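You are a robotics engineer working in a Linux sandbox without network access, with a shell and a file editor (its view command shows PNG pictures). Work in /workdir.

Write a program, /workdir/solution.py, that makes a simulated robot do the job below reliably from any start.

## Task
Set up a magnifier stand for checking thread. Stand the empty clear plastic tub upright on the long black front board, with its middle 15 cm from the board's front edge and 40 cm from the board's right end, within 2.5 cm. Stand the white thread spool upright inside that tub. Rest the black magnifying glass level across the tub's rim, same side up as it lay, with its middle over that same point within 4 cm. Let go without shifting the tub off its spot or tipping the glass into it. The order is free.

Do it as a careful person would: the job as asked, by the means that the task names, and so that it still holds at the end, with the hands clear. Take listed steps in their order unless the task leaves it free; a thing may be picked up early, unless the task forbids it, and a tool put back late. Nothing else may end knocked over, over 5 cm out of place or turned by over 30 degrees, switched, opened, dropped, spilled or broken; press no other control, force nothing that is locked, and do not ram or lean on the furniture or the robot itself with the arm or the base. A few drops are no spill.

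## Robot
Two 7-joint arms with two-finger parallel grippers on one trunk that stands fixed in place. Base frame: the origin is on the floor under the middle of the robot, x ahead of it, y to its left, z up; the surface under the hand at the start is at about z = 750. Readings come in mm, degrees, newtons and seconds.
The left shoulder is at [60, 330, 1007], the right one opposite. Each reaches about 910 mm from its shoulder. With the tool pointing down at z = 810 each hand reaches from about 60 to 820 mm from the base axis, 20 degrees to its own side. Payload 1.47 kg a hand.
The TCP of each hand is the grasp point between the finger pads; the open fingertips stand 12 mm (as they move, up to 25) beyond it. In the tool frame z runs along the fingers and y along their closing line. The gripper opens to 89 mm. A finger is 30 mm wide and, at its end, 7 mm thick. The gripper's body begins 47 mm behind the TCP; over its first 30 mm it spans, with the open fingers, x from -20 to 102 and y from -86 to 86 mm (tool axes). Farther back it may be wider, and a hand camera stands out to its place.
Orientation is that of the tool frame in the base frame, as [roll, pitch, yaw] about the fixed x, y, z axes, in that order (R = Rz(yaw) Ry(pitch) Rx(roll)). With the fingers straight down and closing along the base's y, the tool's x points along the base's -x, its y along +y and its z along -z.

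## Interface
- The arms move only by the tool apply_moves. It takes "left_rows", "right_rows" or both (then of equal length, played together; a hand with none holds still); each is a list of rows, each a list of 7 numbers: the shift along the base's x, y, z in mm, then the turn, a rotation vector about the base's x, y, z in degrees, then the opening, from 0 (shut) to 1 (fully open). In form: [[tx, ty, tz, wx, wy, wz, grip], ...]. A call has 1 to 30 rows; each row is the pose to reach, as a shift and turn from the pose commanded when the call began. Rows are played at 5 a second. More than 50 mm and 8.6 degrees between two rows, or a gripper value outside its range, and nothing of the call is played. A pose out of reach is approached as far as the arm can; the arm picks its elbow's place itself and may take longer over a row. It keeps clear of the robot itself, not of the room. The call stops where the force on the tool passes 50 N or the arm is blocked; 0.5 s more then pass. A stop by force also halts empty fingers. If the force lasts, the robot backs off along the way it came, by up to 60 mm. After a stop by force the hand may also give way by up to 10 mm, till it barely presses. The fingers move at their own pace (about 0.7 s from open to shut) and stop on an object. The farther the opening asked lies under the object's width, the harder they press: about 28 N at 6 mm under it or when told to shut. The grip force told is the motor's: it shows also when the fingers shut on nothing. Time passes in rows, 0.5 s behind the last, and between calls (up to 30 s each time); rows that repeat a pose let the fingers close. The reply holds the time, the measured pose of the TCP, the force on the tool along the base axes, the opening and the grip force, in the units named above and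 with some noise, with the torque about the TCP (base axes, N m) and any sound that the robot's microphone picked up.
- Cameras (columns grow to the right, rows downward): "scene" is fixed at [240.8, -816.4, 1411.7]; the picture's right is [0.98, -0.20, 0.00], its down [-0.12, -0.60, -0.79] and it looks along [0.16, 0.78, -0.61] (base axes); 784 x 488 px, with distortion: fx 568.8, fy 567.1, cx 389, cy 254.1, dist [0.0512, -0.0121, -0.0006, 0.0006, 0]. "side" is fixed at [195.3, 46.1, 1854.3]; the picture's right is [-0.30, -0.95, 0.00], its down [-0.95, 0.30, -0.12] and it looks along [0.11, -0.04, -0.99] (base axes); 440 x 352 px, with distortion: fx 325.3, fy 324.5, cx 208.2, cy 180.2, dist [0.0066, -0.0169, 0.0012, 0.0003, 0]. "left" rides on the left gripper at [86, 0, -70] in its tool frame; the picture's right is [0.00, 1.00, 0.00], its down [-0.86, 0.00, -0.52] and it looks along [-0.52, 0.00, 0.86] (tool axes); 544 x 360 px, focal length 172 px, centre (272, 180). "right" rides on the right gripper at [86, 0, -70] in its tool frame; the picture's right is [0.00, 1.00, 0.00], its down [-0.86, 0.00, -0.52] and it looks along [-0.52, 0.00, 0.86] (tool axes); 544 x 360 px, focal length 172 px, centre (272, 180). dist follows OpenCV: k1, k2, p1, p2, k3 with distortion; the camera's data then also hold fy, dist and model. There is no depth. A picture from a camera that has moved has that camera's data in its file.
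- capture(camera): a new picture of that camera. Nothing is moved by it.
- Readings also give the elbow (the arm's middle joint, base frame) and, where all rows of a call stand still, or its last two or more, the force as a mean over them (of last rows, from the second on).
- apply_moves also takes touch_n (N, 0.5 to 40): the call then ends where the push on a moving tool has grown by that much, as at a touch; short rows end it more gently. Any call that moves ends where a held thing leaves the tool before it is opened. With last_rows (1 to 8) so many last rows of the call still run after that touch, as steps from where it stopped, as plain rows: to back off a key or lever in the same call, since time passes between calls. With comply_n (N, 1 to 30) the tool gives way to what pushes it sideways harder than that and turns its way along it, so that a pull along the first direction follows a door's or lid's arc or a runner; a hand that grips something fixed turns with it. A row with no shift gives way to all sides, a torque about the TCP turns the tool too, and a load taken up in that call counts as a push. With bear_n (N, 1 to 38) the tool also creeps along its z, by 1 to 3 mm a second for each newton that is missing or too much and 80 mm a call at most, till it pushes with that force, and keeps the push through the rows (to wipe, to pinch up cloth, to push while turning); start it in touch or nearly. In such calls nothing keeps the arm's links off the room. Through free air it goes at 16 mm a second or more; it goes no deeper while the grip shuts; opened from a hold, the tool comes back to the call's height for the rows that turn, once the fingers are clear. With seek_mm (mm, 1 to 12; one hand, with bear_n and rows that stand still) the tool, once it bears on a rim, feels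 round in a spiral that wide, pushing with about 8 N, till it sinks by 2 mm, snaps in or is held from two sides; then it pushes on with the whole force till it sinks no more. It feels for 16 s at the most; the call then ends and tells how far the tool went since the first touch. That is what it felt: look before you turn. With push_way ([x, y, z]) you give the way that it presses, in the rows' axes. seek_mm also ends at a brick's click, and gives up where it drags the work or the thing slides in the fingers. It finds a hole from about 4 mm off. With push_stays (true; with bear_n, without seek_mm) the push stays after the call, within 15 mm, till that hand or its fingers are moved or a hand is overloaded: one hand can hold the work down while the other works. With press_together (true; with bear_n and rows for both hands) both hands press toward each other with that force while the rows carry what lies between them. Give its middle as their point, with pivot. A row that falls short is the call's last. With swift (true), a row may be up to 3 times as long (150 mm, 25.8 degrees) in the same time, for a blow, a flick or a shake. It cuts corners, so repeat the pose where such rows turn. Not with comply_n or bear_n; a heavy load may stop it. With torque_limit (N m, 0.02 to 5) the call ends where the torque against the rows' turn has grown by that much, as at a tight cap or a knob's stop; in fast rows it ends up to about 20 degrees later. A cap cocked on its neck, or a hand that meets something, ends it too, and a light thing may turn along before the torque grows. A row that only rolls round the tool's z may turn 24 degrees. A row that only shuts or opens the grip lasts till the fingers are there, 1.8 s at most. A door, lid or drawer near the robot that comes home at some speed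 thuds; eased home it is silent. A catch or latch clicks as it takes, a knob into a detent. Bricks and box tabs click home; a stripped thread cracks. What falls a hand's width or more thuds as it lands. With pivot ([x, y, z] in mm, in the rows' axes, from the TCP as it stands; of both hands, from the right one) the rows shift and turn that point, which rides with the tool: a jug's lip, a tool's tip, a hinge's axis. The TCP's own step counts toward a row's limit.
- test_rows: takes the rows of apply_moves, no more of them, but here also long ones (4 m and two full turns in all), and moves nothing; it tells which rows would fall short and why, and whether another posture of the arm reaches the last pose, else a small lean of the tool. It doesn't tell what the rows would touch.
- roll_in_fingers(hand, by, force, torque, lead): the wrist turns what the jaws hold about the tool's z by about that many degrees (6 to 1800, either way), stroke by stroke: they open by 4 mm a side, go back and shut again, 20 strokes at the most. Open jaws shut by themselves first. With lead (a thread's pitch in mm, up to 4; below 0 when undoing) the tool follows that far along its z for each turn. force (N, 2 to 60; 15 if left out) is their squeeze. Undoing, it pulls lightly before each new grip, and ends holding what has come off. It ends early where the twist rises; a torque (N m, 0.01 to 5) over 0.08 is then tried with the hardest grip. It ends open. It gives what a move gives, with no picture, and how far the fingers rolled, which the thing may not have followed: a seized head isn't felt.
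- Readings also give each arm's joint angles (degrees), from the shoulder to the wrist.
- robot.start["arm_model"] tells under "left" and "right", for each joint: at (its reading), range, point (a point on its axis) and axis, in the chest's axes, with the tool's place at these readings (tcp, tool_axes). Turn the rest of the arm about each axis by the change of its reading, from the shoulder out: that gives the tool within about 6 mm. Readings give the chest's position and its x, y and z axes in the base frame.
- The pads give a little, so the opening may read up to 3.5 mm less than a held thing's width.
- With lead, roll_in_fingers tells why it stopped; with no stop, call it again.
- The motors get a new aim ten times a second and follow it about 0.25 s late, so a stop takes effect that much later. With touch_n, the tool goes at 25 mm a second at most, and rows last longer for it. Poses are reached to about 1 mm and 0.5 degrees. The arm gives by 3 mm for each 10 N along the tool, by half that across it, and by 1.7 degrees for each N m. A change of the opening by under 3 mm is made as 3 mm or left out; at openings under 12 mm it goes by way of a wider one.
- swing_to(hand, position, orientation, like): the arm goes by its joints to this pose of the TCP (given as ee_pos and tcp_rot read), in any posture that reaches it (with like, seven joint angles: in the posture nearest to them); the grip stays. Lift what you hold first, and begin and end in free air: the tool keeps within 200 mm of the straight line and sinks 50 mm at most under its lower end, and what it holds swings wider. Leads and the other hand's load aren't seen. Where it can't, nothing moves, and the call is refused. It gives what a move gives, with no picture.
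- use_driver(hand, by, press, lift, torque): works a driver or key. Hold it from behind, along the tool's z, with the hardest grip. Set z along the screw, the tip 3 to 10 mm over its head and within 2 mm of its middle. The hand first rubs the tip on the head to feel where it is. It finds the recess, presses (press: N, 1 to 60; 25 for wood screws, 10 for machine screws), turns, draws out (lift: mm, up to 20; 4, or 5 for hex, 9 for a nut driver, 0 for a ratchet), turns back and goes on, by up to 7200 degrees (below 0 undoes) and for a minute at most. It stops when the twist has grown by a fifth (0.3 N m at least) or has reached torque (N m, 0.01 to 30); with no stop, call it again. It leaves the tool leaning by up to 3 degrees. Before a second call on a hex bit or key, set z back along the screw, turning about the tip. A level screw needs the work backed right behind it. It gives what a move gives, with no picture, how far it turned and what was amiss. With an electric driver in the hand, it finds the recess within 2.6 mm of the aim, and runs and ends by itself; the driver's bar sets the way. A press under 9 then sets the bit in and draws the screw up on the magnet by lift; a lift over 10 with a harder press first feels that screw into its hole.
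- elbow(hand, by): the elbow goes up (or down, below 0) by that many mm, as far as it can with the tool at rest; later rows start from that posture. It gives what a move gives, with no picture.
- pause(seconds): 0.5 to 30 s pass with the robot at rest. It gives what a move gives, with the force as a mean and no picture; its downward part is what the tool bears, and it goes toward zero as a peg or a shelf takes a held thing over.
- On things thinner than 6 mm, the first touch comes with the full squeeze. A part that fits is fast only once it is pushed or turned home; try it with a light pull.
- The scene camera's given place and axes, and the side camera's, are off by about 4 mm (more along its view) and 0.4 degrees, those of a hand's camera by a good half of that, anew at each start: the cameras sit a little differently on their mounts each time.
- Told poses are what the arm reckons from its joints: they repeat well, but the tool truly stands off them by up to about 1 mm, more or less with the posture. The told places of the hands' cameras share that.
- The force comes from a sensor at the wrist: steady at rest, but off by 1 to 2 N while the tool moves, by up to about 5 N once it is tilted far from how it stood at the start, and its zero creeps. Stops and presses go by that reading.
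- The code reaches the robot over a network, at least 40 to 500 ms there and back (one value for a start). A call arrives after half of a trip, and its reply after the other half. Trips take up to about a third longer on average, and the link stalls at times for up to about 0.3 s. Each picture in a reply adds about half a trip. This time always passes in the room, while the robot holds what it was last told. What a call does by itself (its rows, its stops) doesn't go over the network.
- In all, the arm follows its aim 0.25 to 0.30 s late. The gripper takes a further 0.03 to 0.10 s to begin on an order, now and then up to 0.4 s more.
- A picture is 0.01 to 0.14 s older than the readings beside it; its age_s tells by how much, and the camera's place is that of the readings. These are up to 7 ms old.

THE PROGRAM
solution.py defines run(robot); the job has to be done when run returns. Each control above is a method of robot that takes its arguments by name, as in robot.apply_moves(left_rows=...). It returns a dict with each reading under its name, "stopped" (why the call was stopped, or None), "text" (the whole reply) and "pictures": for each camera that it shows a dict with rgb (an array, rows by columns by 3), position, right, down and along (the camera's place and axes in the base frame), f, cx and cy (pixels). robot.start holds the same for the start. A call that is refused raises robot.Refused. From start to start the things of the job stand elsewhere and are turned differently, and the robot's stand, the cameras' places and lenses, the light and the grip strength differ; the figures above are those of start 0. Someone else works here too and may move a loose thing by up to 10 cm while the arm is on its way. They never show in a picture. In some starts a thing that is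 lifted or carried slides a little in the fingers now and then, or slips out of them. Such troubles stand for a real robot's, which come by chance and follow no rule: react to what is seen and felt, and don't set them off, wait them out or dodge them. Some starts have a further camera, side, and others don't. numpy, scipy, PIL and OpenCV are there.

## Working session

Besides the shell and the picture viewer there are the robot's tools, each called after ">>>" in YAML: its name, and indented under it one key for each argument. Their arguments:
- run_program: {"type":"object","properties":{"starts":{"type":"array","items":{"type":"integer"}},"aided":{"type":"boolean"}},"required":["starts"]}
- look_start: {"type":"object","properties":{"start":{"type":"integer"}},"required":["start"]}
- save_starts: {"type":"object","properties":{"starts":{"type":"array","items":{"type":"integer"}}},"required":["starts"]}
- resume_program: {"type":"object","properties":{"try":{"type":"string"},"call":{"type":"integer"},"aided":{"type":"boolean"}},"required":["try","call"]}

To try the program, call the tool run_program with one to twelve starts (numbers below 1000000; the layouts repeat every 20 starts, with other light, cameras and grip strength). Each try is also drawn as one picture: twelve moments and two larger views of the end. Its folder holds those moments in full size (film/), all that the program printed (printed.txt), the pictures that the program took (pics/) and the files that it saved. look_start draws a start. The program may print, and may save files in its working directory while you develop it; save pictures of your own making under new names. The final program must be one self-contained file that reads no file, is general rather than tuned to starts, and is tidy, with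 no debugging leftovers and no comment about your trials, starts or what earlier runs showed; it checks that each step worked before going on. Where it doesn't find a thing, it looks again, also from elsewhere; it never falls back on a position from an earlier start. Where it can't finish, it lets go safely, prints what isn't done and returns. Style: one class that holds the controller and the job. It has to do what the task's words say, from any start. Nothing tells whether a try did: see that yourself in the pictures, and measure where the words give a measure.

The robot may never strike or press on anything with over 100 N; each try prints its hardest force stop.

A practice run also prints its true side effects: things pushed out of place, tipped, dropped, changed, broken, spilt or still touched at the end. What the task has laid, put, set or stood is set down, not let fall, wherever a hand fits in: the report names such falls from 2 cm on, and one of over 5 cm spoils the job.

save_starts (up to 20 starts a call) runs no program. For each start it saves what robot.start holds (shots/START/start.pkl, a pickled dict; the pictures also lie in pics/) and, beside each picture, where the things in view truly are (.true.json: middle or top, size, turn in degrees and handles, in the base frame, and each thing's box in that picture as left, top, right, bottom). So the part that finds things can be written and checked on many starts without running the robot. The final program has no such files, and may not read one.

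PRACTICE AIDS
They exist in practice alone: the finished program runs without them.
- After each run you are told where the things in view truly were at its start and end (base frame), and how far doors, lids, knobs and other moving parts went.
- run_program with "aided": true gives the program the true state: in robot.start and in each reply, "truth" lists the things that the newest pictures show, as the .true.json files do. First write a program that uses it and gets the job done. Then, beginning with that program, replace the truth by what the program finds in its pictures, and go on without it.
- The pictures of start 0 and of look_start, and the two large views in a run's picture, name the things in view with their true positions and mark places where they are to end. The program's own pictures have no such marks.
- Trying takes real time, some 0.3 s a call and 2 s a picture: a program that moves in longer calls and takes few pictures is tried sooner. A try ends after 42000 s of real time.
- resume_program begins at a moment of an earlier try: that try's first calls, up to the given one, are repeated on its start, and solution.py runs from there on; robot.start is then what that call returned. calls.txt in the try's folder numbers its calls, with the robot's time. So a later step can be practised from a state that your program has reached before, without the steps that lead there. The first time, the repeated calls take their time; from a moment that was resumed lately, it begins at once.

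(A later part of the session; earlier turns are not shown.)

```bash
cd /workdir; ls; ls runs; cat src/vision.py
```

```text
base.py
lamp.py
mont.py
off1.py
offg.py
pics
runs
shots
solution.py
src
start0
tab.py
v
vis.py
002_start0
003_start9
004_start5
006_start1
006_start13
006_start2
006_start6
007_start10
007_start25
007_start3
007_start4
007_start7
"""Set up a magnifier stand: tub on the board, spool in the tub, magnifying glass across the rim.

Lengths are in mm and angles in degrees, in the robot's base frame. Things are found by fitting
their outlines to the pictures of the hand cameras.
"""
from collections import namedtuple

import cv2
import numpy as np
from scipy import ndimage, optimize
from scipy.spatial.transform import Rotation

BOARD_Z = 750.0
BOARD_DEPTH = 250.0
SPOT_FROM_CORNER = (150.0, 400.0)

TUB_HALF = np.array([58.5, 91.0])
TUB_CORNER = 22.0
TUB_FLANGE = 6.5
TUB_HEIGHT = 66.0
TUB_FLOOR = 4.0
TUB_WALL_SLOPE = 10.7
RIM_Z = BOARD_Z + TUB_HEIGHT

SPOOL_RADIUS = 14.0
SPOOL_HALF = 21.5

GLASS_HALF_THICK = 9.0
LENS_AT = 53.5
LENS_RADII = (37.5, 41.5)
HANDLE_PROFILE = ((-95, -93, -88, -80, -65, -50, -35, -20, -5, 10),
                  (0, 6, 10.5, 12, 12.7, 12.2, 10.5, 9, 8, 8))

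TUB_LEAST, SPOOL_LEAST, GLASS_LEAST = 0, 0, -1

UP = np.array([0.0, 0.0, 1.0])

# A picture with its camera. white and light are the logs of its weakest and its strongest colour,
# and clear marks what the hand doesn't hide.
View = namedtuple("View", "eye axes focal centre white light clear")
# A found thing: its middle, the heading and the rise of its own axis, and how well it fits.
Fix = namedtuple("Fix", "at yaw rise score")


# ---------------------------------------------------------------- geometry

def turn(axes, angles):
    return Rotation.from_euler(axes, angles, degrees=True).as_matrix()


def heading(yaw, rise=0.0):
    yaw, rise = np.radians(yaw), np.radians(rise)
    return np.array([np.cos(yaw) * np.cos(rise), np.sin(yaw) * np.cos(rise), np.sin(rise)])


def wrap(angle, period=360.0):
    return (angle + period / 2) % period - period / 2


def at_height(point, z):
    return np.array([point[0], point[1], z], float)


def flat_distance(a, b):
    return float(np.hypot(a[0] - b[0], a[1] - b[1]))


def tip_length(opening):
    """How far the fingertips stand beyond the TCP at this opening."""
    return float(np.interp(opening, (0, 28, 40, 60, 89), (25, 25, 24, 21, 12)))


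def segments(line):
    line = np.asarray(line, float)
    return np.stack([line[:-1], line[1:]], 1)


def closed_line(corners, count):
    """Evenly spaced points round a polygon, the first one repeated at the end."""
    corners = np.vstack([corners, corners[:1]]).astype(float)
    run = np.r_[0, np.cumsum(np.linalg.norm(np.diff(corners, axis=0), axis=1))]
    marks = np.linspace(0, run[-1], count + 1)
    return np.stack([np.interp(marks, run, column) for column in corners.T], 1)


def rounded_box(half, radius, count):
    ways = heading(np.arange(3.0, 360, 6), np.zeros(60)).T
    return closed_line(np.sign(ways) * np.r_[np.asarray(half) - radius, 0] + ways * radius, count)


def placed(outline, at, yaw, rise=0.0):
    return outline @ turn("yz", (-rise, yaw)).T + at


# Outlines are short segments, directed so that the brighter side is on their left from above.

def tub_outline():
    outer = rounded_box(TUB_HALF, TUB_CORNER, 110)
    inner = rounded_box(TUB_HALF - TUB_FLANGE, TUB_CORNER - TUB_FLANGE, 70)
    return np.vstack([segments(outer), segments(inner[::-1])])


def glass_outline():
    along, width = np.array(HANDLE_PROFILE, float)
    half = np.stack([along, width, 0 * along], 1)
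    handle = segments(closed_line(np.vstack([half[::-1] * (1, -1, 1), half[1:]]), 64))
    inner, outer = (rounded_box((r, r), r, 48) + (LENS_AT, 0, 0) for r in LENS_RADII)
    return np.vstack([handle[:-4], segments(inner), segments(outer[::-1])])


def board_outline():
    front = np.linspace((0, 400, 0), (0, 0, 0), 70)
    end = np.linspace((0, 0, 0), (BOARD_DEPTH, 0, 0), 70)
    return np.vstack([segments(front[::-1]), segments(end[::-1])])


TUB_OUTLINE, GLASS_OUTLINE, BOARD_OUTLINE = tub_outline(), glass_outline(), board_outline()
GLASS_SPINE = np.array([(along, across, 0) for along in range(-85, 10, 6) for across in (-4, 4)], float)
SPOOL_CORNERS = np.array([(end, SPOOL_RADIUS * np.cos(a), SPOOL_RADIUS * np.sin(a))
                          for end in (-SPOOL_HALF, SPOOL_HALF)
                          for a in np.radians(np.arange(0, 360, 15))])


# ---------------------------------------------------------------- pictures

def make_view(picture, tcp, tool, opening):
    rgb = cv2.GaussianBlur(np.asarray(picture["rgb"], np.float32), (0, 0), 0.7)
    view = View(np.asarray(picture["position"], float),
                np.array([picture["right"], picture["down"], picture["along"]], float),
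                np.array([picture["f"], picture.get("fy", picture["f"])], float),
                np.array([picture["cx"], picture["cy"]], float) - 0.5,
                np.log(rgb.min(2) + 20), np.log(rgb.max(2) + 20),
                np.zeros(rgb.shape[:2], np.float32))
    view.clear[3:int(project(view, tcp + tool @ (26, 0, -47))[1]), 3:-3] = 1
    gap, tip = opening / 2 - 1, tip_length(opening) + 2
    finger = ((gap, tip), (gap + 10, tip), (gap, -35), (gap + 17, -35))
    link = ((gap, -30), (gap + 19, -25), (68, -75), (30, -75))
    return hide(view, [tcp + np.array([(x, side * y, z) for x in (-17, 17) for y, z in part]) @ tool.T
                       for side in (-1, 1) for part in (finger, link)])


def hide(view, bodies):
    """The view without what lies behind these convex bodies, each given by its corners."""
    clear = view.clear.copy()
    for corners in bodies:
        pixels = np.round(project(view, corners)).astype(np.int32)
        cv2.fillConvexPoly(clear, cv2.convexHull(pixels), 0)
    return view._replace(clear=clear)


def project(view, points):
    local = (points - view.eye) @ view.axes.T
    return view.centre + view.focal * local[..., :2] / np.maximum(local[..., 2:], 1.0)


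def slide_to(view, points, z):
    """Points moved along their lines of sight to the height z."""
    sight = points - view.eye
    return view.eye + sight * (z - view.eye[2]) / sight[..., 2:]


def sample(image, pixels):
    return ndimage.map_coordinates(image, (pixels[..., 1], pixels[..., 0]), order=1)


def probe(view, tone, edges, reach):
    """For segments in pixels: the tone left, right, ahead and behind, and whether they are seen."""
    way = edges[:, 1] - edges[:, 0]
    way = way * reach / (np.linalg.norm(way, axis=1, keepdims=True) + 1e-9)
    across = way[:, ::-1] * (1, -1)
    pixels = edges.mean(1) + np.stack([across, -across, way, -way])
    return (*sample(tone, pixels), sample(view.clear, pixels).min(0) > 0.99)


def mean_seen(values, seen, least=0.7):
    """The mean over what is seen, reduced where less than that share is."""
    return float(values[seen].sum() / max(seen.sum(), least * len(seen)))


def edge_score(view, tone, edges, reach, least=0.7):
    bright, dark, _, _, seen = probe(view, tone, edges, reach)
    return mean_seen((bright - dark) / (np.abs(bright - dark) + 0.15), seen, least)


def silhouette(view, edges, thick):
    """Pixels of the outline of a dark thing with sides 2 * thick high (below 0 for a bright
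    thing): the top of a side shows on the far side, its foot on the near side."""
    way, sight = edges[:, 1] - edges[:, 0], edges[:, 0] - view.eye
    away = np.cross(way, sight)[:, 2] / np.linalg.norm(way, axis=1) / np.linalg.norm(sight, axis=1)
    return project(view, edges + thick * np.tanh(4 * away)[:, None, None] * UP)


def climb(score, start, steps):
    """The parameters near start at which score(parameters, reach) peaks, and that peak."""
    best = np.asarray(start, float)
    for reach, scale in ((2.5, 1.0), (1.2, 0.5)):
        simplex = np.vstack([best, best + np.diag(steps) * scale])
        result = optimize.minimize(lambda p: -score(p, reach), best, method="Nelder-Mead",
                                   options={"initial_simplex": simplex, "xatol": 0.2,
                                            "fatol": 2e-3, "maxfev": 60 * len(best)})
        best = result.x
    return best, -float(result.fun)


def plan(view, tone, z, region, pad, cell):
    """The picture redrawn on the level plane at z: cell positions, tone and where it is seen."""
    x, y = (np.arange(low - pad * cell, high + pad * cell, cell) for low, high in zip(*region))
    grid = np.stack(np.meshgrid(x, y, [z], indexing="ij"), -1)[:, :, 0]
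    pixels = project(view, grid)
    return grid, sample(tone, pixels), sample(view.clear, pixels) > 0.99


def peaks(image, size, count):
    rows, columns = np.nonzero((image == ndimage.maximum_filter(image, size)) & (image > 0))
    order = np.argsort(-image[rows, columns])[:count]
    return list(zip(rows[order], columns[order]))


def scan(view, tone, outline, z, region, yaws, rise=0.0, cell=2.0, signed=True):
    """Likely poses, best first, of an outline whose origin lies in region at the height z."""
    middle = at_height(np.mean(region, 0), z)
    shapes = [slide_to(view, placed(outline, middle, yaw, rise), z) - middle for yaw in yaws]
    pad = int(np.abs(shapes).max() / cell) + 2
    grid, flat, seen = plan(view, tone, z, region, pad, cell)
    slope = np.gradient(cv2.GaussianBlur(flat, (0, 0), 0.8))
    slope = (slope[0] + 1j * slope[1]) * ndimage.binary_erosion(seen, iterations=2)
    power, faint = (1, 0.04) if signed else (2, 0.015)
    field = np.exp(1j * power * np.angle(slope)) * np.abs(slope) / (np.abs(slope) + faint)
    field = np.dstack([field.real, field.imag]).astype(np.float32)
    found = []
    for yaw, edges in zip(yaws, shapes):
        way = edges[:, 1] - edges[:, 0]
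        normal = power * np.arctan2(way[:, 0], -way[:, 1])
        cells = np.round(edges.mean(1)[:, :2] / cell).astype(int) + pad
        stencil = np.zeros((2 * pad + 1, 2 * pad + 1, 2), np.float32)
        np.add.at(stencil, tuple(cells.T), np.stack([np.cos(normal), np.sin(normal)], 1))
        match = cv2.matchTemplate(field, stencil, cv2.TM_CCORR)
        found += [Fix(grid[i + pad, j + pad], yaw, rise, match[i, j]) for i, j in peaks(match, 7, 4)]
    return ranked(found)


def ranked(fixes):
    return sorted(fixes, key=lambda fix: -fix.score)


def distinct(fixes, count):
    kept = []
    for fix in fixes:
        if len(kept) < count and all(flat_distance(fix.at, other.at) > 12
                                     or abs(wrap(fix.yaw - other.yaw)) > 10 for other in kept):
            kept.append(fix)
    return kept


def best_of(fixes, least):
    return next((fix for fix in ranked(fixes) if fix.score >= least), None)


def refine(view, score, start, free_z=0.0, free_rise=0.0):
    """Fit a pose near start. Its height and rise may change by up to free_z and free_rise."""
    def pose(p):
        at = slide_to(view, at_height(p, start.at[2]), start.at[2] + free_z * np.tanh(p[3] / 8))
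        return at, p[2], start.rise + free_rise * np.tanh(p[4] / 8)
    p, value = climb(lambda p, reach: score(view, *pose(p), reach),
                     (*start.at[:2], start.yaw, 0, 0), (3, 3, 2, 3, 3))
    return Fix(*pose(p), value)


def around(point, radius):
    return np.asarray(point)[:2] - radius, np.asarray(point)[:2] + radius


# ---------------------------------------------------------------- finding things

def board_score(view, at, yaw, rise, reach):
    edges = project(view, placed(BOARD_OUTLINE, at, yaw))
    scores = [edge_score(view, view.light, edge, reach) for edge in np.split(edges, 2)]
    return 0.8 * min(scores) + 0.2 * max(scores)


def find_board(view, region):
    """The board's front right corner; its yaw heads from the front edge to the back."""
    starts = scan(view, view.light, BOARD_OUTLINE, BOARD_Z, region, np.arange(-20.0, 21), cell=4.0)
    return best_of([refine(view, board_score, start) for start in distinct(starts, 4)], 0.55)


def tub_score(view, at, yaw, rise, reach):
    return edge_score(view, view.white, silhouette(view, placed(TUB_OUTLINE, at, yaw), -2), reach)


def find_tub(view, region):
    """The middle of the tub's rim; its yaw heads across the tub."""
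    starts = scan(view, view.white, TUB_OUTLINE, RIM_Z - 1, region, np.arange(-90.0, 90, 3))
    return best_of([refine(view, tub_score, start, 10) for start in distinct(starts, 3)], TUB_LEAST)


def glass_score(view, at, yaw, rise, reach):
    """Edges of either sign count, as the glass may lie on black, if their inner side is dark."""
    edges = silhouette(view, placed(GLASS_OUTLINE, at, yaw, rise), 4)
    outer, inner, ahead, behind, seen = probe(view, view.light, edges, reach)
    spine = sample(view.light, project(view, placed(GLASS_SPINE, at, yaw, rise)))
    body = min(np.median(spine), np.log(140))
    across, along = np.abs(outer - inner), np.abs(ahead - behind)
    darkness = np.clip(1 - (np.minimum(inner, outer + 0.5) - body - 0.25) / 0.5, 0, 1)
    fit = darkness * (across - along) / (across + along + 0.06)
    return mean_seen(fit, seen, 0.8) - 0.5 * float(np.mean(np.abs(spine - body)))


def find_glass(view, region, z, rise=0.0):
    """The middle of the glass, near the height z; its yaw heads from the handle to the lens."""
    starts = scan(view, view.light, GLASS_OUTLINE, z, region, np.arange(-180.0, 180, 3), rise,
                  signed=False)
    starts = ranked(fix._replace(score=glass_score(view, *fix[:3], 1.8)) for fix in starts[:300])
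    return best_of([refine(view, glass_score, start, 15, 10) for start in distinct(starts, 4)],
                   GLASS_LEAST)


def spool_score(view, at, yaw, rise, reach):
    pixels = project(view, placed(SPOOL_CORNERS, at, yaw, rise)).astype(np.float32)
    hull = cv2.convexHull(pixels, clockwise=True)[:, 0]
    return edge_score(view, view.white, segments(closed_line(hull, 48)), reach, 0.5)


def fit_spool(views, near, floor, lying):
    """The spool's best pose, standing or lying, about the line of sight through near."""
    z, rise = (floor + SPOOL_RADIUS, 0.0) if lying else (floor + SPOOL_HALF, 90.0)

    def score(p, reach):
        return np.mean([spool_score(view, at_height(p, z), p[2], rise, reach) for view in views])
    starts = [(*slide_to(views[0], near, floor + height)[:2], yaw) for height in range(2, 46, 6)
              for yaw in (range(0, 180, 20) if lying else (0,))]
    p, value = climb(score, max(starts, key=lambda p: score(p, 3.0)), (4, 4, 10))
    return Fix(at_height(p, z), p[2] * lying, rise, value)


def bright_spots(view, region, count=6):
    """Places in region with something small and white at the spool's height."""
    pad = 20
    grid, flat, seen = plan(view, view.white, BOARD_Z + 20, region, pad, 2.0)
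    weight = seen.astype(np.float32)
    near, wide = (cv2.GaussianBlur(flat * weight, (0, 0), blur)
                  / (cv2.GaussianBlur(weight, (0, 0), blur) + 1e-6) for blur in (4, 10))
    spots = peaks(((near - wide) * seen)[pad:-pad, pad:-pad], 11, count)
    return [grid[i + pad, j + pad] for i, j in spots]


def find_spool(view, region, floor=BOARD_Z):
    """The middle of the spool; its rise is 90 if it stands, and 0 if it lies along its yaw."""
    return best_of([fit_spool([view], spot, floor, lying) for spot in bright_spots(view, region)
                    for lying in (False, True)], SPOOL_LEAST)
```

```bash
cd /workdir; cat src/job.py; echo ------; cat src/debug.py; echo ------; cat src/collect.py; echo -----; cat offg.py; echo ----; cat tab.py; echo ----; cat mont.py
```

```text
# ---------------------------------------------------------------- the job

SIDE = {"left": 1, "right": -1}
FULL_OPEN = 89.0
TOOL_DOWN = np.diag([-1.0, 1.0, -1.0])
TRAVEL_Z = 890.0


class Trouble(Exception):
    """A step did not go as planned."""


class MagnifierStand:
    def __init__(self, robot):
        self.robot = robot
        self.state = robot.start
        self.opening = {hand: FULL_OPEN for hand in SIDE}

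    def position(self, hand):
        return np.array(self.state[f"{hand}_ee_pos"], float)

    def tool(self, hand):
        return turn("xyz", self.state[f"{hand}_tcp_rot"])

    def width(self, hand):
        return self.state[f"{hand}_grip_width"]

    def attitude(self, hand):
        yaw, pitch, roll = Rotation.from_matrix(self.tool(hand) @ TOOL_DOWN).as_euler("ZYX", True)
        middle = 110 * SIDE[hand]
        return np.array([middle + wrap(yaw - middle), pitch, roll])

    def move(self, hand, to=None, attitude=None, opening=None, step=40.0, rest=0, touch=None):
        if opening is not None:
            self.opening[hand] = opening
        start, begin = self.position(hand), self.attitude(hand)
        shift = np.zeros(3) if to is None else np.asarray(to, float) - start
        swing = np.zeros(3) if attitude is None else np.asarray(attitude, float) - begin
        count = int(max(np.linalg.norm(shift) / step, np.abs(swing).sum() / 7)) + 1
        parts = np.r_[np.arange(1, count + 1) / count, np.ones(rest)]
        for batch in np.array_split(parts, -(-len(parts) // 24)):
            here, axes = self.position(hand), self.tool(hand)
            rows = []
            for part in batch:
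                aim = turn("ZYX", begin + part * swing) @ TOOL_DOWN
                rows.append([*(start + part * shift - here).tolist(),
                             *Rotation.from_matrix(aim @ axes.T).as_rotvec(True).tolist(),
                             self.opening[hand] / FULL_OPEN])
            options = {"touch_n": touch} if touch else {}
            self.state = self.robot.apply_moves(**{f"{hand}_rows": rows}, **options)
            if self.state["stopped"]:
                return False
        return True

    def look(self, hand):
        picture = self.robot.capture(camera=hand)["pictures"][hand]
        return make_view(picture, self.position(hand), self.tool(hand), self.width(hand))

    def park(self, hand):
        self.move(hand, (320, 380 * SIDE[hand], 990), (20 * SIDE[hand], 0, 0), FULL_OPEN)

    def run(self):
        self.park("right")
        view = self.look("right")
        board = find_board(view, (np.array([100, -700]), np.array([450, -200])))
        spot = placed(np.array([*SPOT_FROM_CORNER, 0]), board.at, board.yaw)
        region = (board.at - (20, 20, 0), board.at + (300, 1100, 0))
        spool = find_spool(view, region)
        self.move("left", (400, 280, 980), (0, 0, 0))
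        view = self.look("left")
        tub = find_tub(view, region)
        hand = "left"
        for _ in range(3):
            at = at_height(tub.at + 56 * heading(tub.yaw), RIM_Z - 2)
            att = (tub.yaw + 90, 0, TUB_WALL_SLOPE)
            up = turn("ZYX", att)[:, 2]
            self.move(hand, at + 70 * up, att, 45)
            old, tub = tub, find_tub(self.look(hand), around(tub.at, 130))
            if flat_distance(old.at, tub.at) < 10:
                break
        at = at_height(tub.at + 56 * heading(tub.yaw), RIM_Z - 2)
        att = (tub.yaw + 90, 0, TUB_WALL_SLOPE)
        self.move(hand, at + 40 * up, att)
        self.move(hand, at, att, step=5, touch=4)
        self.move(hand, opening=0, rest=2)
        find_tub(self.look(hand), around(tub.at, 30))
        self.move(hand, at + 18 * UP, att, step=6)
        goal = at_height(spot + 56 * heading(board.yaw), RIM_Z - 2)
        att = (board.yaw + 90, 0, TUB_WALL_SLOPE)
        self.move(hand, goal + 18 * UP, att, step=20)
        find_tub(self.look(hand), around(spot, 30), 18)
        self.move(hand, goal - 4 * UP, att, step=3, touch=3)
        self.move(hand, opening=40, rest=1)
        self.move(hand, self.position(hand) + 80 * up, att, step=20)
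        tub = find_tub(self.look(hand), around(spot, 130))
        self.park("left")
        hand = "right"
        att = (-10, 0, 0)
        for _ in range(3):
            self.move(hand, at_height(spool.at, 860), att, 70)
            old, spool = spool, find_spool(self.look(hand), around(spool.at, 130))
            if flat_distance(old.at, spool.at) < 10:
                break
        self.move(hand, at_height(spool.at, 825), att)
        self.move(hand, at_height(spool.at, 788), att, step=5, touch=4)
        self.move(hand, opening=15, rest=2)
        self.look(hand)
        self.move(hand, at_height(spool.at, 803), att, step=6)
        way = at_height(spool.at - tub.at, 0)
        side = tub.at + way * min(1, 140 / np.linalg.norm(way))
        self.move(hand, at_height(side, 803), (0, 0, 0), step=20)
        self.move(hand, at_height(side, 872), step=15)
        self.move(hand, at_height(tub.at, 872), (0, 0, 0), step=20)
        self.look(hand)
        self.move(hand, at_height(tub.at, 812), step=15)
        self.move(hand, at_height(tub.at, 787), (0, 0, 0), step=3, touch=3)
        self.move(hand, opening=50, rest=1)
        self.move(hand, at_height(tub.at, 900), step=20)
        view = self.look(hand)
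        find_tub(view, around(spot, 130))
        find_spool(view, around(spot, 80), 754)
        self.park("right")
        hand = "left"
        self.move(hand, (board.at[0] + 300, 100, 930), (0, 0, 0))
        glass = find_glass(self.look(hand), (board.at + (200, 200, 0), board.at + (600, 900, 0)), 772)
        for _ in range(3):
            self.move(hand, at_height(glass.at - 14 * heading(glass.yaw), 860), (glass.yaw, 0, 0))
            old, glass = glass, find_glass(self.look(hand), around(glass.at, 130), 772)
            if flat_distance(old.at, glass.at) < 10:
                break
        at = at_height(glass.at - 14 * heading(glass.yaw), 789.5)
        att = (glass.yaw, 0, 0)
        self.move(hand, at + 25 * UP, att, 50)
        self.move(hand, at, att, step=4, touch=3)
        self.move(hand, opening=0, rest=2)
        self.look(hand)
        self.move(hand, at_height(at, 868), att, step=12)
        goal = at_height(tub.at - 14 * heading(tub.yaw), 842.5)
        self.move(hand, at_height(goal, 868), (tub.yaw, 0, 0), step=20)
        self.look(hand)
        self.move(hand, goal - 4 * UP, step=3, touch=3)
        self.move(hand, opening=45, rest=1)
        self.move(hand, at_height(goal, 900), step=15)
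        self.move(hand, at_height(goal + (40, 80, 0), 930), opening=FULL_OPEN)
        view = self.look(hand)
        find_tub(view, around(spot, 130))
        find_spool(view, around(spot, 80), 754)
        find_glass(view, around(spot, 80), 825)
        find_glass(view, around(spot, 80), 825, False)
        self.park(hand)


def run(robot):
    MagnifierStand(robot).run()
------


# ======== practice-only logging
_T = {}
_NAMES = {'weighing tub': 'tub', 'thread spool': 'spool', 'magnifying glass': 'glass', 'dark front board': 'board'}
_VIEWS = []
class _Log:
    def __init__(s, r):
        s.r = r; s.start = r.start; s.Refused = r.Refused; s.n = 0; s.note(r.start)
    def note(s, st):
        for t in st.get('truth') or []:
            n = _NAMES.get(t['name'])
            if n:
                v = (t.get('centre') or (np.array(t['top']) - (125, 845, 0)).tolist(), t.get('yaw'), t.get('tilt'))
                if _T.get(n) != v: print('        true', n, *v)
                _T[n] = v
    def __getattr__(s, name):
        f = getattr(s.r, name)
        def g(**kw):
            st = f(**kw); s.n += 1
            if name == 'capture': print(s.n, 'capture', kw['camera'])
            elif name == 'test_rows': print(s.n, 'test', st['text'][:150])
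            else:
                for h in ('left', 'right'):
                    if h + '_rows' in kw or kw.get('hand') == h:
                        extra = [l for l in st['text'].split('\n') if not l.startswith(('left', 'right', 'chest', 'clock', 'stopped'))]
                        print(s.n, h[0].upper(), st['clock'], st[h + '_ee_pos'], st[h + '_tcp_rot'], 'F', st[h + '_ft_force'], 'w', st[h + '_grip_width'], 'J', [round(j) for j in st[h + '_joint angles']], (st['stopped'] or '').replace('the force on the tool changed by as much as was asked', 'TOUCH').split('; the commanded')[0], extra or '')
            s.note(st)
            return st
        return g
def _spy(name):
    f = globals()['find_' + name]
    def g(*a, **k):
        fix = f(*a, **k); t = _T.get(name)
        if fix is None: print('    FIND', name, 'none')
        else: print('    FIND', name, fix.at.round(1), 'yaw %.1f rise %.0f score %.2f' % fix[1:4], '' if t is None else 'err %s' % (fix.at - t[0] - (0, 0, 31 * (name == 'tub'))).round(1))
        return fix
    globals()['find_' + name] = g
for _n in _NAMES.values(): _spy(_n)
_make_view = make_view
def make_view(picture, *a):
    _VIEWS.append((picture, a, dict(_T)))
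    return _make_view(picture, *a)
_run = run
def run(robot):
    import pickle
    try: _run(_Log(robot))
    finally: pickle.dump(_VIEWS, open('views.pkl', 'wb'))
------

def _collect(self):
    rng=np.random.default_rng(int(abs(self.state['left_ee_pos'][0]*1000)))
    A=np.array
    def T(n): return A(_T[n][0],float)
    b=T('board')
    self.move('right',(290,-300,1000),(0,0,0)); self.look('right')
    def views(h,n,z):
        self.move(h,at_height(self.position(h),z+30),opening=89); self.look(h)
        p=T(n); y=wrap(_T[n][1],180) if n=='glass' else 0
        y=max(y,-10)
        self.move(h,at_height(p+(30,rng.uniform(-60,60),0),z+70),(SIDE[h]*10,0,0)); self.look(h)
        self.move(h,at_height(p+(80,0,0),z+20),(SIDE[h]*10,0,0)); self.look(h)
        self.move(h,at_height(p-14*heading(y)*(n=='glass'),z),(y,0,0)); self.look(h)
    def grab_glass():
        p=T('glass'); y=wrap(_T['glass'][1],180); at=p-14*heading(_T['glass'][1])+17*UP
        self.move('left',at+60*UP,(y,0,0),46); self.look('left'); p=T('glass'); y=wrap(_T['glass'][1],180); at=p-14*heading(_T['glass'][1])+17*UP
        self.move('left',at+25*UP,(y,0,0)); self.move('left',at,(y,0,0),step=4,touch=3); self.look('left')
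        if flat_distance(p,T('glass'))>5:
            self.move('left',at+80*UP); return grab_glass()
        self.move('left',opening=0,rest=2); return at
    def grab_spool():
        p=T('spool'); self.move('right',at_height(p,870),(-10,0,0),70); self.look('right'); p=T('spool')
        self.move('right',at_height(p,825)); self.move('right',at_height(p,p[2]+15),step=5,touch=3); self.look('right')
        if flat_distance(p,T('spool'))>5:
            self.move('right',at_height(p,870)); return grab_spool()
        self.move('right',opening=15,rest=2); return p
    # spool: tipped over on the board, then let fall in the tub
    p=grab_spool(); q=b+(120,250,0)
    self.move('right',at_height(p,805)); self.move('right',at_height(q,805),(-40,0,0),step=20); self.look('right')
    self.move('right',at_height(q,872),step=20); self.move('right',opening=60,rest=8)
    views('right','spool',860); self.park('right')
    # glass
    self.move('left',at_height(T('glass')-(100,0,0),930),(0,0,0)); self.look('left')
    at=grab_glass(); self.move('left',at+15*UP); self.move('left',at+(-rng.uniform(70,130),15,15),(rng.uniform(0,25),0,0),step=20); self.move('left',opening=50,rest=3); views('left','glass',860)
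    at=grab_glass(); self.move('left',at+25*UP); q=b+(140,380,0)
    self.move('left',at_height(at,860)); self.move('left',at_height(q,860),(rng.uniform(0,60),0,0),step=20); self.move('left',opening=50,rest=5); views('left','glass',860)
    at=grab_glass(); self.move('left',at_height(at,865),step=15); self.move('left',at_height(T('tub')+(-14,rng.uniform(-50,20),0),858),(rng.uniform(0,25),0,0),step=20); self.move('left',opening=50,rest=3); views('left','glass',900)
    at=grab_glass(); self.move('left',at_height(at,865),step=15); self.move('left',at_height(T('tub')+(-68,0,0),858),(8,0,0),step=20); self.move('left',opening=50,rest=5); views('left','glass',910)
MagnifierStand.run=_collect
-----
import sys,pickle,time,glob; sys.path.insert(0,'src')
from vision import *
A=np.array
for f in sys.argv[1:]:
    V=pickle.load(open(f+'/views.pkl','rb'))
    for k,(p,a,T) in enumerate(V):
        if 'glass' not in T: continue
        v=make_view(p,*a); g=A(T['glass'][0]); y=T['glass'][1]; tilt=T['glass'][2]
        if flat_distance(g,v.eye)>300 or a[0][2]-g[2]<40: continue
        rise=-33 if tilt>20 else 0
        z=g[2] if g[2]>800 else 766
        reg=around(g+(20,-20,0),90)
        fx=find_glass(v,reg,z,rise)
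        c=np.array([(u,w,0) for u in (-100,100) for w in (-10,10)]+[(53,-45,0),(53,45,0)])
        fo=find_glass(v,around(g+(0,-170,0),80),z,rise); fo2=find_glass(v,around(g+(0,170,0),80),z,rise)
        alt=find_glass(v,reg,813 if not rise else 825,-33-rise).score if g[2]>800 else 0
        e=fx.at-g
        print(f[-7:],k,'z',int(g[2]),'h',int(a[0][2]-g[2]),'err %4.0f %4.0f %4.0f yaw %4.0f rise %3.0f score %.2f false %.2f alt %.2f'%(*e,wrap(fx.yaw-y),fx.rise,fx.score,max(fo.score if fo else 0,fo2.score if fo2 else 0),alt),'BAD' if np.hypot(*e[:2])>12 or abs(wrap(fx.yaw-y))>6 else '',flush=True)
----
import json,glob,pickle,sys
def truth(s):
    T={}
    for f in glob.glob(f'shots/{s}/pics/*.true.json'):
        for t in json.load(open(f))['things']:
            T.setdefault(t['name'],t)
    return T
if __name__=='__main__':
  names=set()
  for s in (sys.argv[1:] or range(20)):
    T=truth(s); d=pickle.load(open(f'shots/{s}/start.pkl','rb')); names|=set(T)
    print(s,list(d['pictures']),d['left_ee_pos'],d['right_ee_pos'],d['chest position'],d['pictures']['scene']['position'], d['pictures']['left']['f'],d['pictures']['left']['rgb'].shape)
    for n in ['dark front board','weighing tub','thread spool','magnifying glass','kitchen scale tare button','sorting tray']:
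        t=T.get(n)
        if t: print('    ',n,t.get('centre',t.get('top')),t.get('size'),t.get('yaw'),t.get('tilt'),t.get('foot_top_z'),t.get('handles'))
  print(names)
----
import sys,cv2,numpy as np
def mont(ims,cols,out,scale=1,labels=None):
    ims=[cv2.imread(i) if isinstance(i,str) else i for i in ims]
    ims=[cv2.resize(i,None,fx=scale,fy=scale,interpolation=cv2.INTER_AREA if scale<1 else cv2.INTER_CUBIC) for i in ims]
    h=max(i.shape[0] for i in ims);w=max(i.shape[1] for i in ims)
    rows=(len(ims)+cols-1)//cols
    M=np.zeros((rows*h,cols*w,3),np.uint8)
    for k,i in enumerate(ims):
        if i.ndim==2:i=cv2.cvtColor(i,cv2.COLOR_GRAY2BGR)
        i=np.ascontiguousarray(i)
        if labels: cv2.putText(i,str(labels[k]),(4,16),0,0.55,(0,255,255),1)
        M[k//cols*h:k//cols*h+i.shape[0],k%cols*w:k%cols*w+i.shape[1]]=i
    cv2.imwrite(out,M)
```

```bash
cd /workdir; cat off1.py; ls runs/007_start3 runs/007_start3/pics | head -60; ls v | head -80; cat vis.py base.py
```

```text
import sys,pickle,time; sys.path.insert(0,'src')
from vision import *; from tab import truth; from mont import mont
def sview(d,h): return make_view(d['pictures'][h],np.array(d[h+'_ee_pos']),turn('xyz',d[h+'_tcp_rot']),d[h+'_grip_width'])
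A=np.array
if __name__=='__main__':
  for s in range(40):
    d=pickle.load(open(f'shots/{s}/start.pkl','rb')); T=truth(s); L,R=sview(d,'left'),sview(d,'right')
    t0=time.time(); b=A(T['dark front board']['top'])-(125,845,0)
    out=f'{s:2d}'
    def rep(n,f,t):
        return f' | {n} none' if f is None else f' | {n} {f.at[0]-t[0]:5.1f} {f.at[1]-t[1]:5.1f} {f.yaw:5.1f} s{f.score:.2f}'
    out+=rep('B',find_board(R,(A([100,-700]),A([450,-200]))),b)
    reg=(b-(20,0,0),b+(300,1100,0))
    out+=rep('T',find_tub(L,reg),T['weighing tub']['centre'])
    out+=rep('G',find_glass(L,(b+(200,200,0),b+(600,900,0)),772,False),T['magnifying glass']['centre'])
    fs=sorted([fit_spool([R],p,750,False) for p in bright_spots(R,reg)],key=lambda f:-f.score)
    out+=rep('S',fs[0],T['thread spool']['centre'])+' 2nd %.2f ly %.2f'%(fs[1].score,fit_spool([R],fs[0].at,750,True).score)
    print(out,'%.1fs'%(time.time()-t0),flush=True)
    if s==0:
        mont([(d['pictures'][h]['rgb'][:,:,::-1]*(1-0.4*(1-v.clear[...,None]))+(1-v.clear[...,None])*A([0,80,0])).astype(np.uint8) for h,v in(('left',L),('right',R))],2,'v/a.png',1.5)
runs/007_start3:
calls.txt
film.png
log.txt
printed.txt
solution.py
views.pkl
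a.png
b.png
c.png
lefts.png
o1.txt
o2.txt
rights.png
scenes.png
import json,cv2,numpy as np
def load(p):
    p=p.replace('.png','')
    d=json.load(open(p+'.json')); d={k:(np.array(v) if isinstance(v,list) else v) for k,v in d.items()}
    d['rgb']=cv2.imread(p+'.png')[:,:,::-1].copy(); return d
def proj(c,P):
    d=np.asarray(P,float)-c['position']; z=d@c['along']
    return np.stack([c['cx']+c['f']*(d@c['right'])/z,c['cy']+c.get('fy',c['f'])*(d@c['down'])/z],-1)
def top(c,ctr,z,half,res):
    a=np.arange(-half[0],half[0],res);b=np.arange(-half[1],half[1],res)
    X,Y=np.meshgrid(ctr[0]+a,ctr[1]+b,indexing='ij')
    uv=proj(c,np.stack([X,Y,X*0+z],-1)).astype(np.float32)-0.5
    im=cv2.remap(c['rgb'],uv[...,0],uv[...,1],cv2.INTER_CUBIC)[:,:,::-1].copy()
    for k in range(-200,201,10):
        i=int((k+half[0])/res);j=int((k+half[1])/res)
        col=(0,0,255) if k%50==0 else (0,200,0)
        if 0<=i<im.shape[0]: im[i,::4]=col
        if 0<=j<im.shape[1]: im[::4,j]=col
    return im
import numpy as np, cv2, pickle
from scipy.spatial.transform import Rotation as Rot
DOWN=np.diag([-1.,1,-1])
def down(yaw=0,pitch=0,roll=0):
    return Rot.from_euler('z',yaw,degrees=True).as_matrix()@Rot.from_euler('y',pitch,degrees=True).as_matrix()@Rot.from_euler('x',roll,degrees=True).as_matrix()@DOWN
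class C:
    def __init__(s,robot):
        s.r=robot; s.st=robot.start; s.grip={h:min(1,s.st[h+'_grip_width']/88.8) for h in('left','right')}; s.T={}; s.note(s.st); s.n=0
    def note(s,st):
        s.st=st
        for t in st.get('truth',[]) if isinstance(st.get('truth'),list) else (st.get('truth') or {}).get('things',[]): s.T[t['name']]=t
    def pose(s,h):
        return np.array(s.st[h+'_ee_pos'],float),Rot.from_euler('xyz',s.st[h+'_tcp_rot'],degrees=True).as_matrix()
    def show(s,h,tag=''):
        st=s.st
        print(tag,h,'t',st['clock'],st[h+'_ee_pos'],st[h+'_tcp_rot'],'F',st[h+'_ft_force'],'M',st[h+'_wrist_torque'],'w',st[h+'_grip_width'],st[h+'_grasp_force'],'stop',st['stopped'],'J',st[h+'_joint angles'],[l for l in st['text'].split('\n') if 'sound' in l])
    def move(s,h,p=None,R=None,g=None,step=40,hold=0,tag='',**kw):
        p0,R0=s.pose(h)
        d=np.zeros(3) if p is None else np.array(p,float)-p0
        w=np.zeros(3) if R is None else Rot.from_matrix(R@R0.T).as_rotvec(degrees=True)
        if g is not None: s.grip[h]=float(np.clip(g/89,0,1))
        n=int(max(1,np.ceil(np.linalg.norm(d)/step),np.ceil(np.linalg.norm(w)/8)))
        n=min(n,30-hold)
        rows=[[*map(float,d*k/n),*map(float,w*k/n),s.grip[h]] for k in range(1,n+1)]
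        rows+=[rows[-1]]*hold
        s.note(s.r.apply_moves(**{h+'_rows':rows},**kw)); s.show(h,tag); return s.st
    def cap(s,c):
        st=s.r.capture(camera=c); s.note({**s.st,**st}); return st['pictures'][c]ls: cannot access 'runs/007_start3/pics': No such file or directory
```

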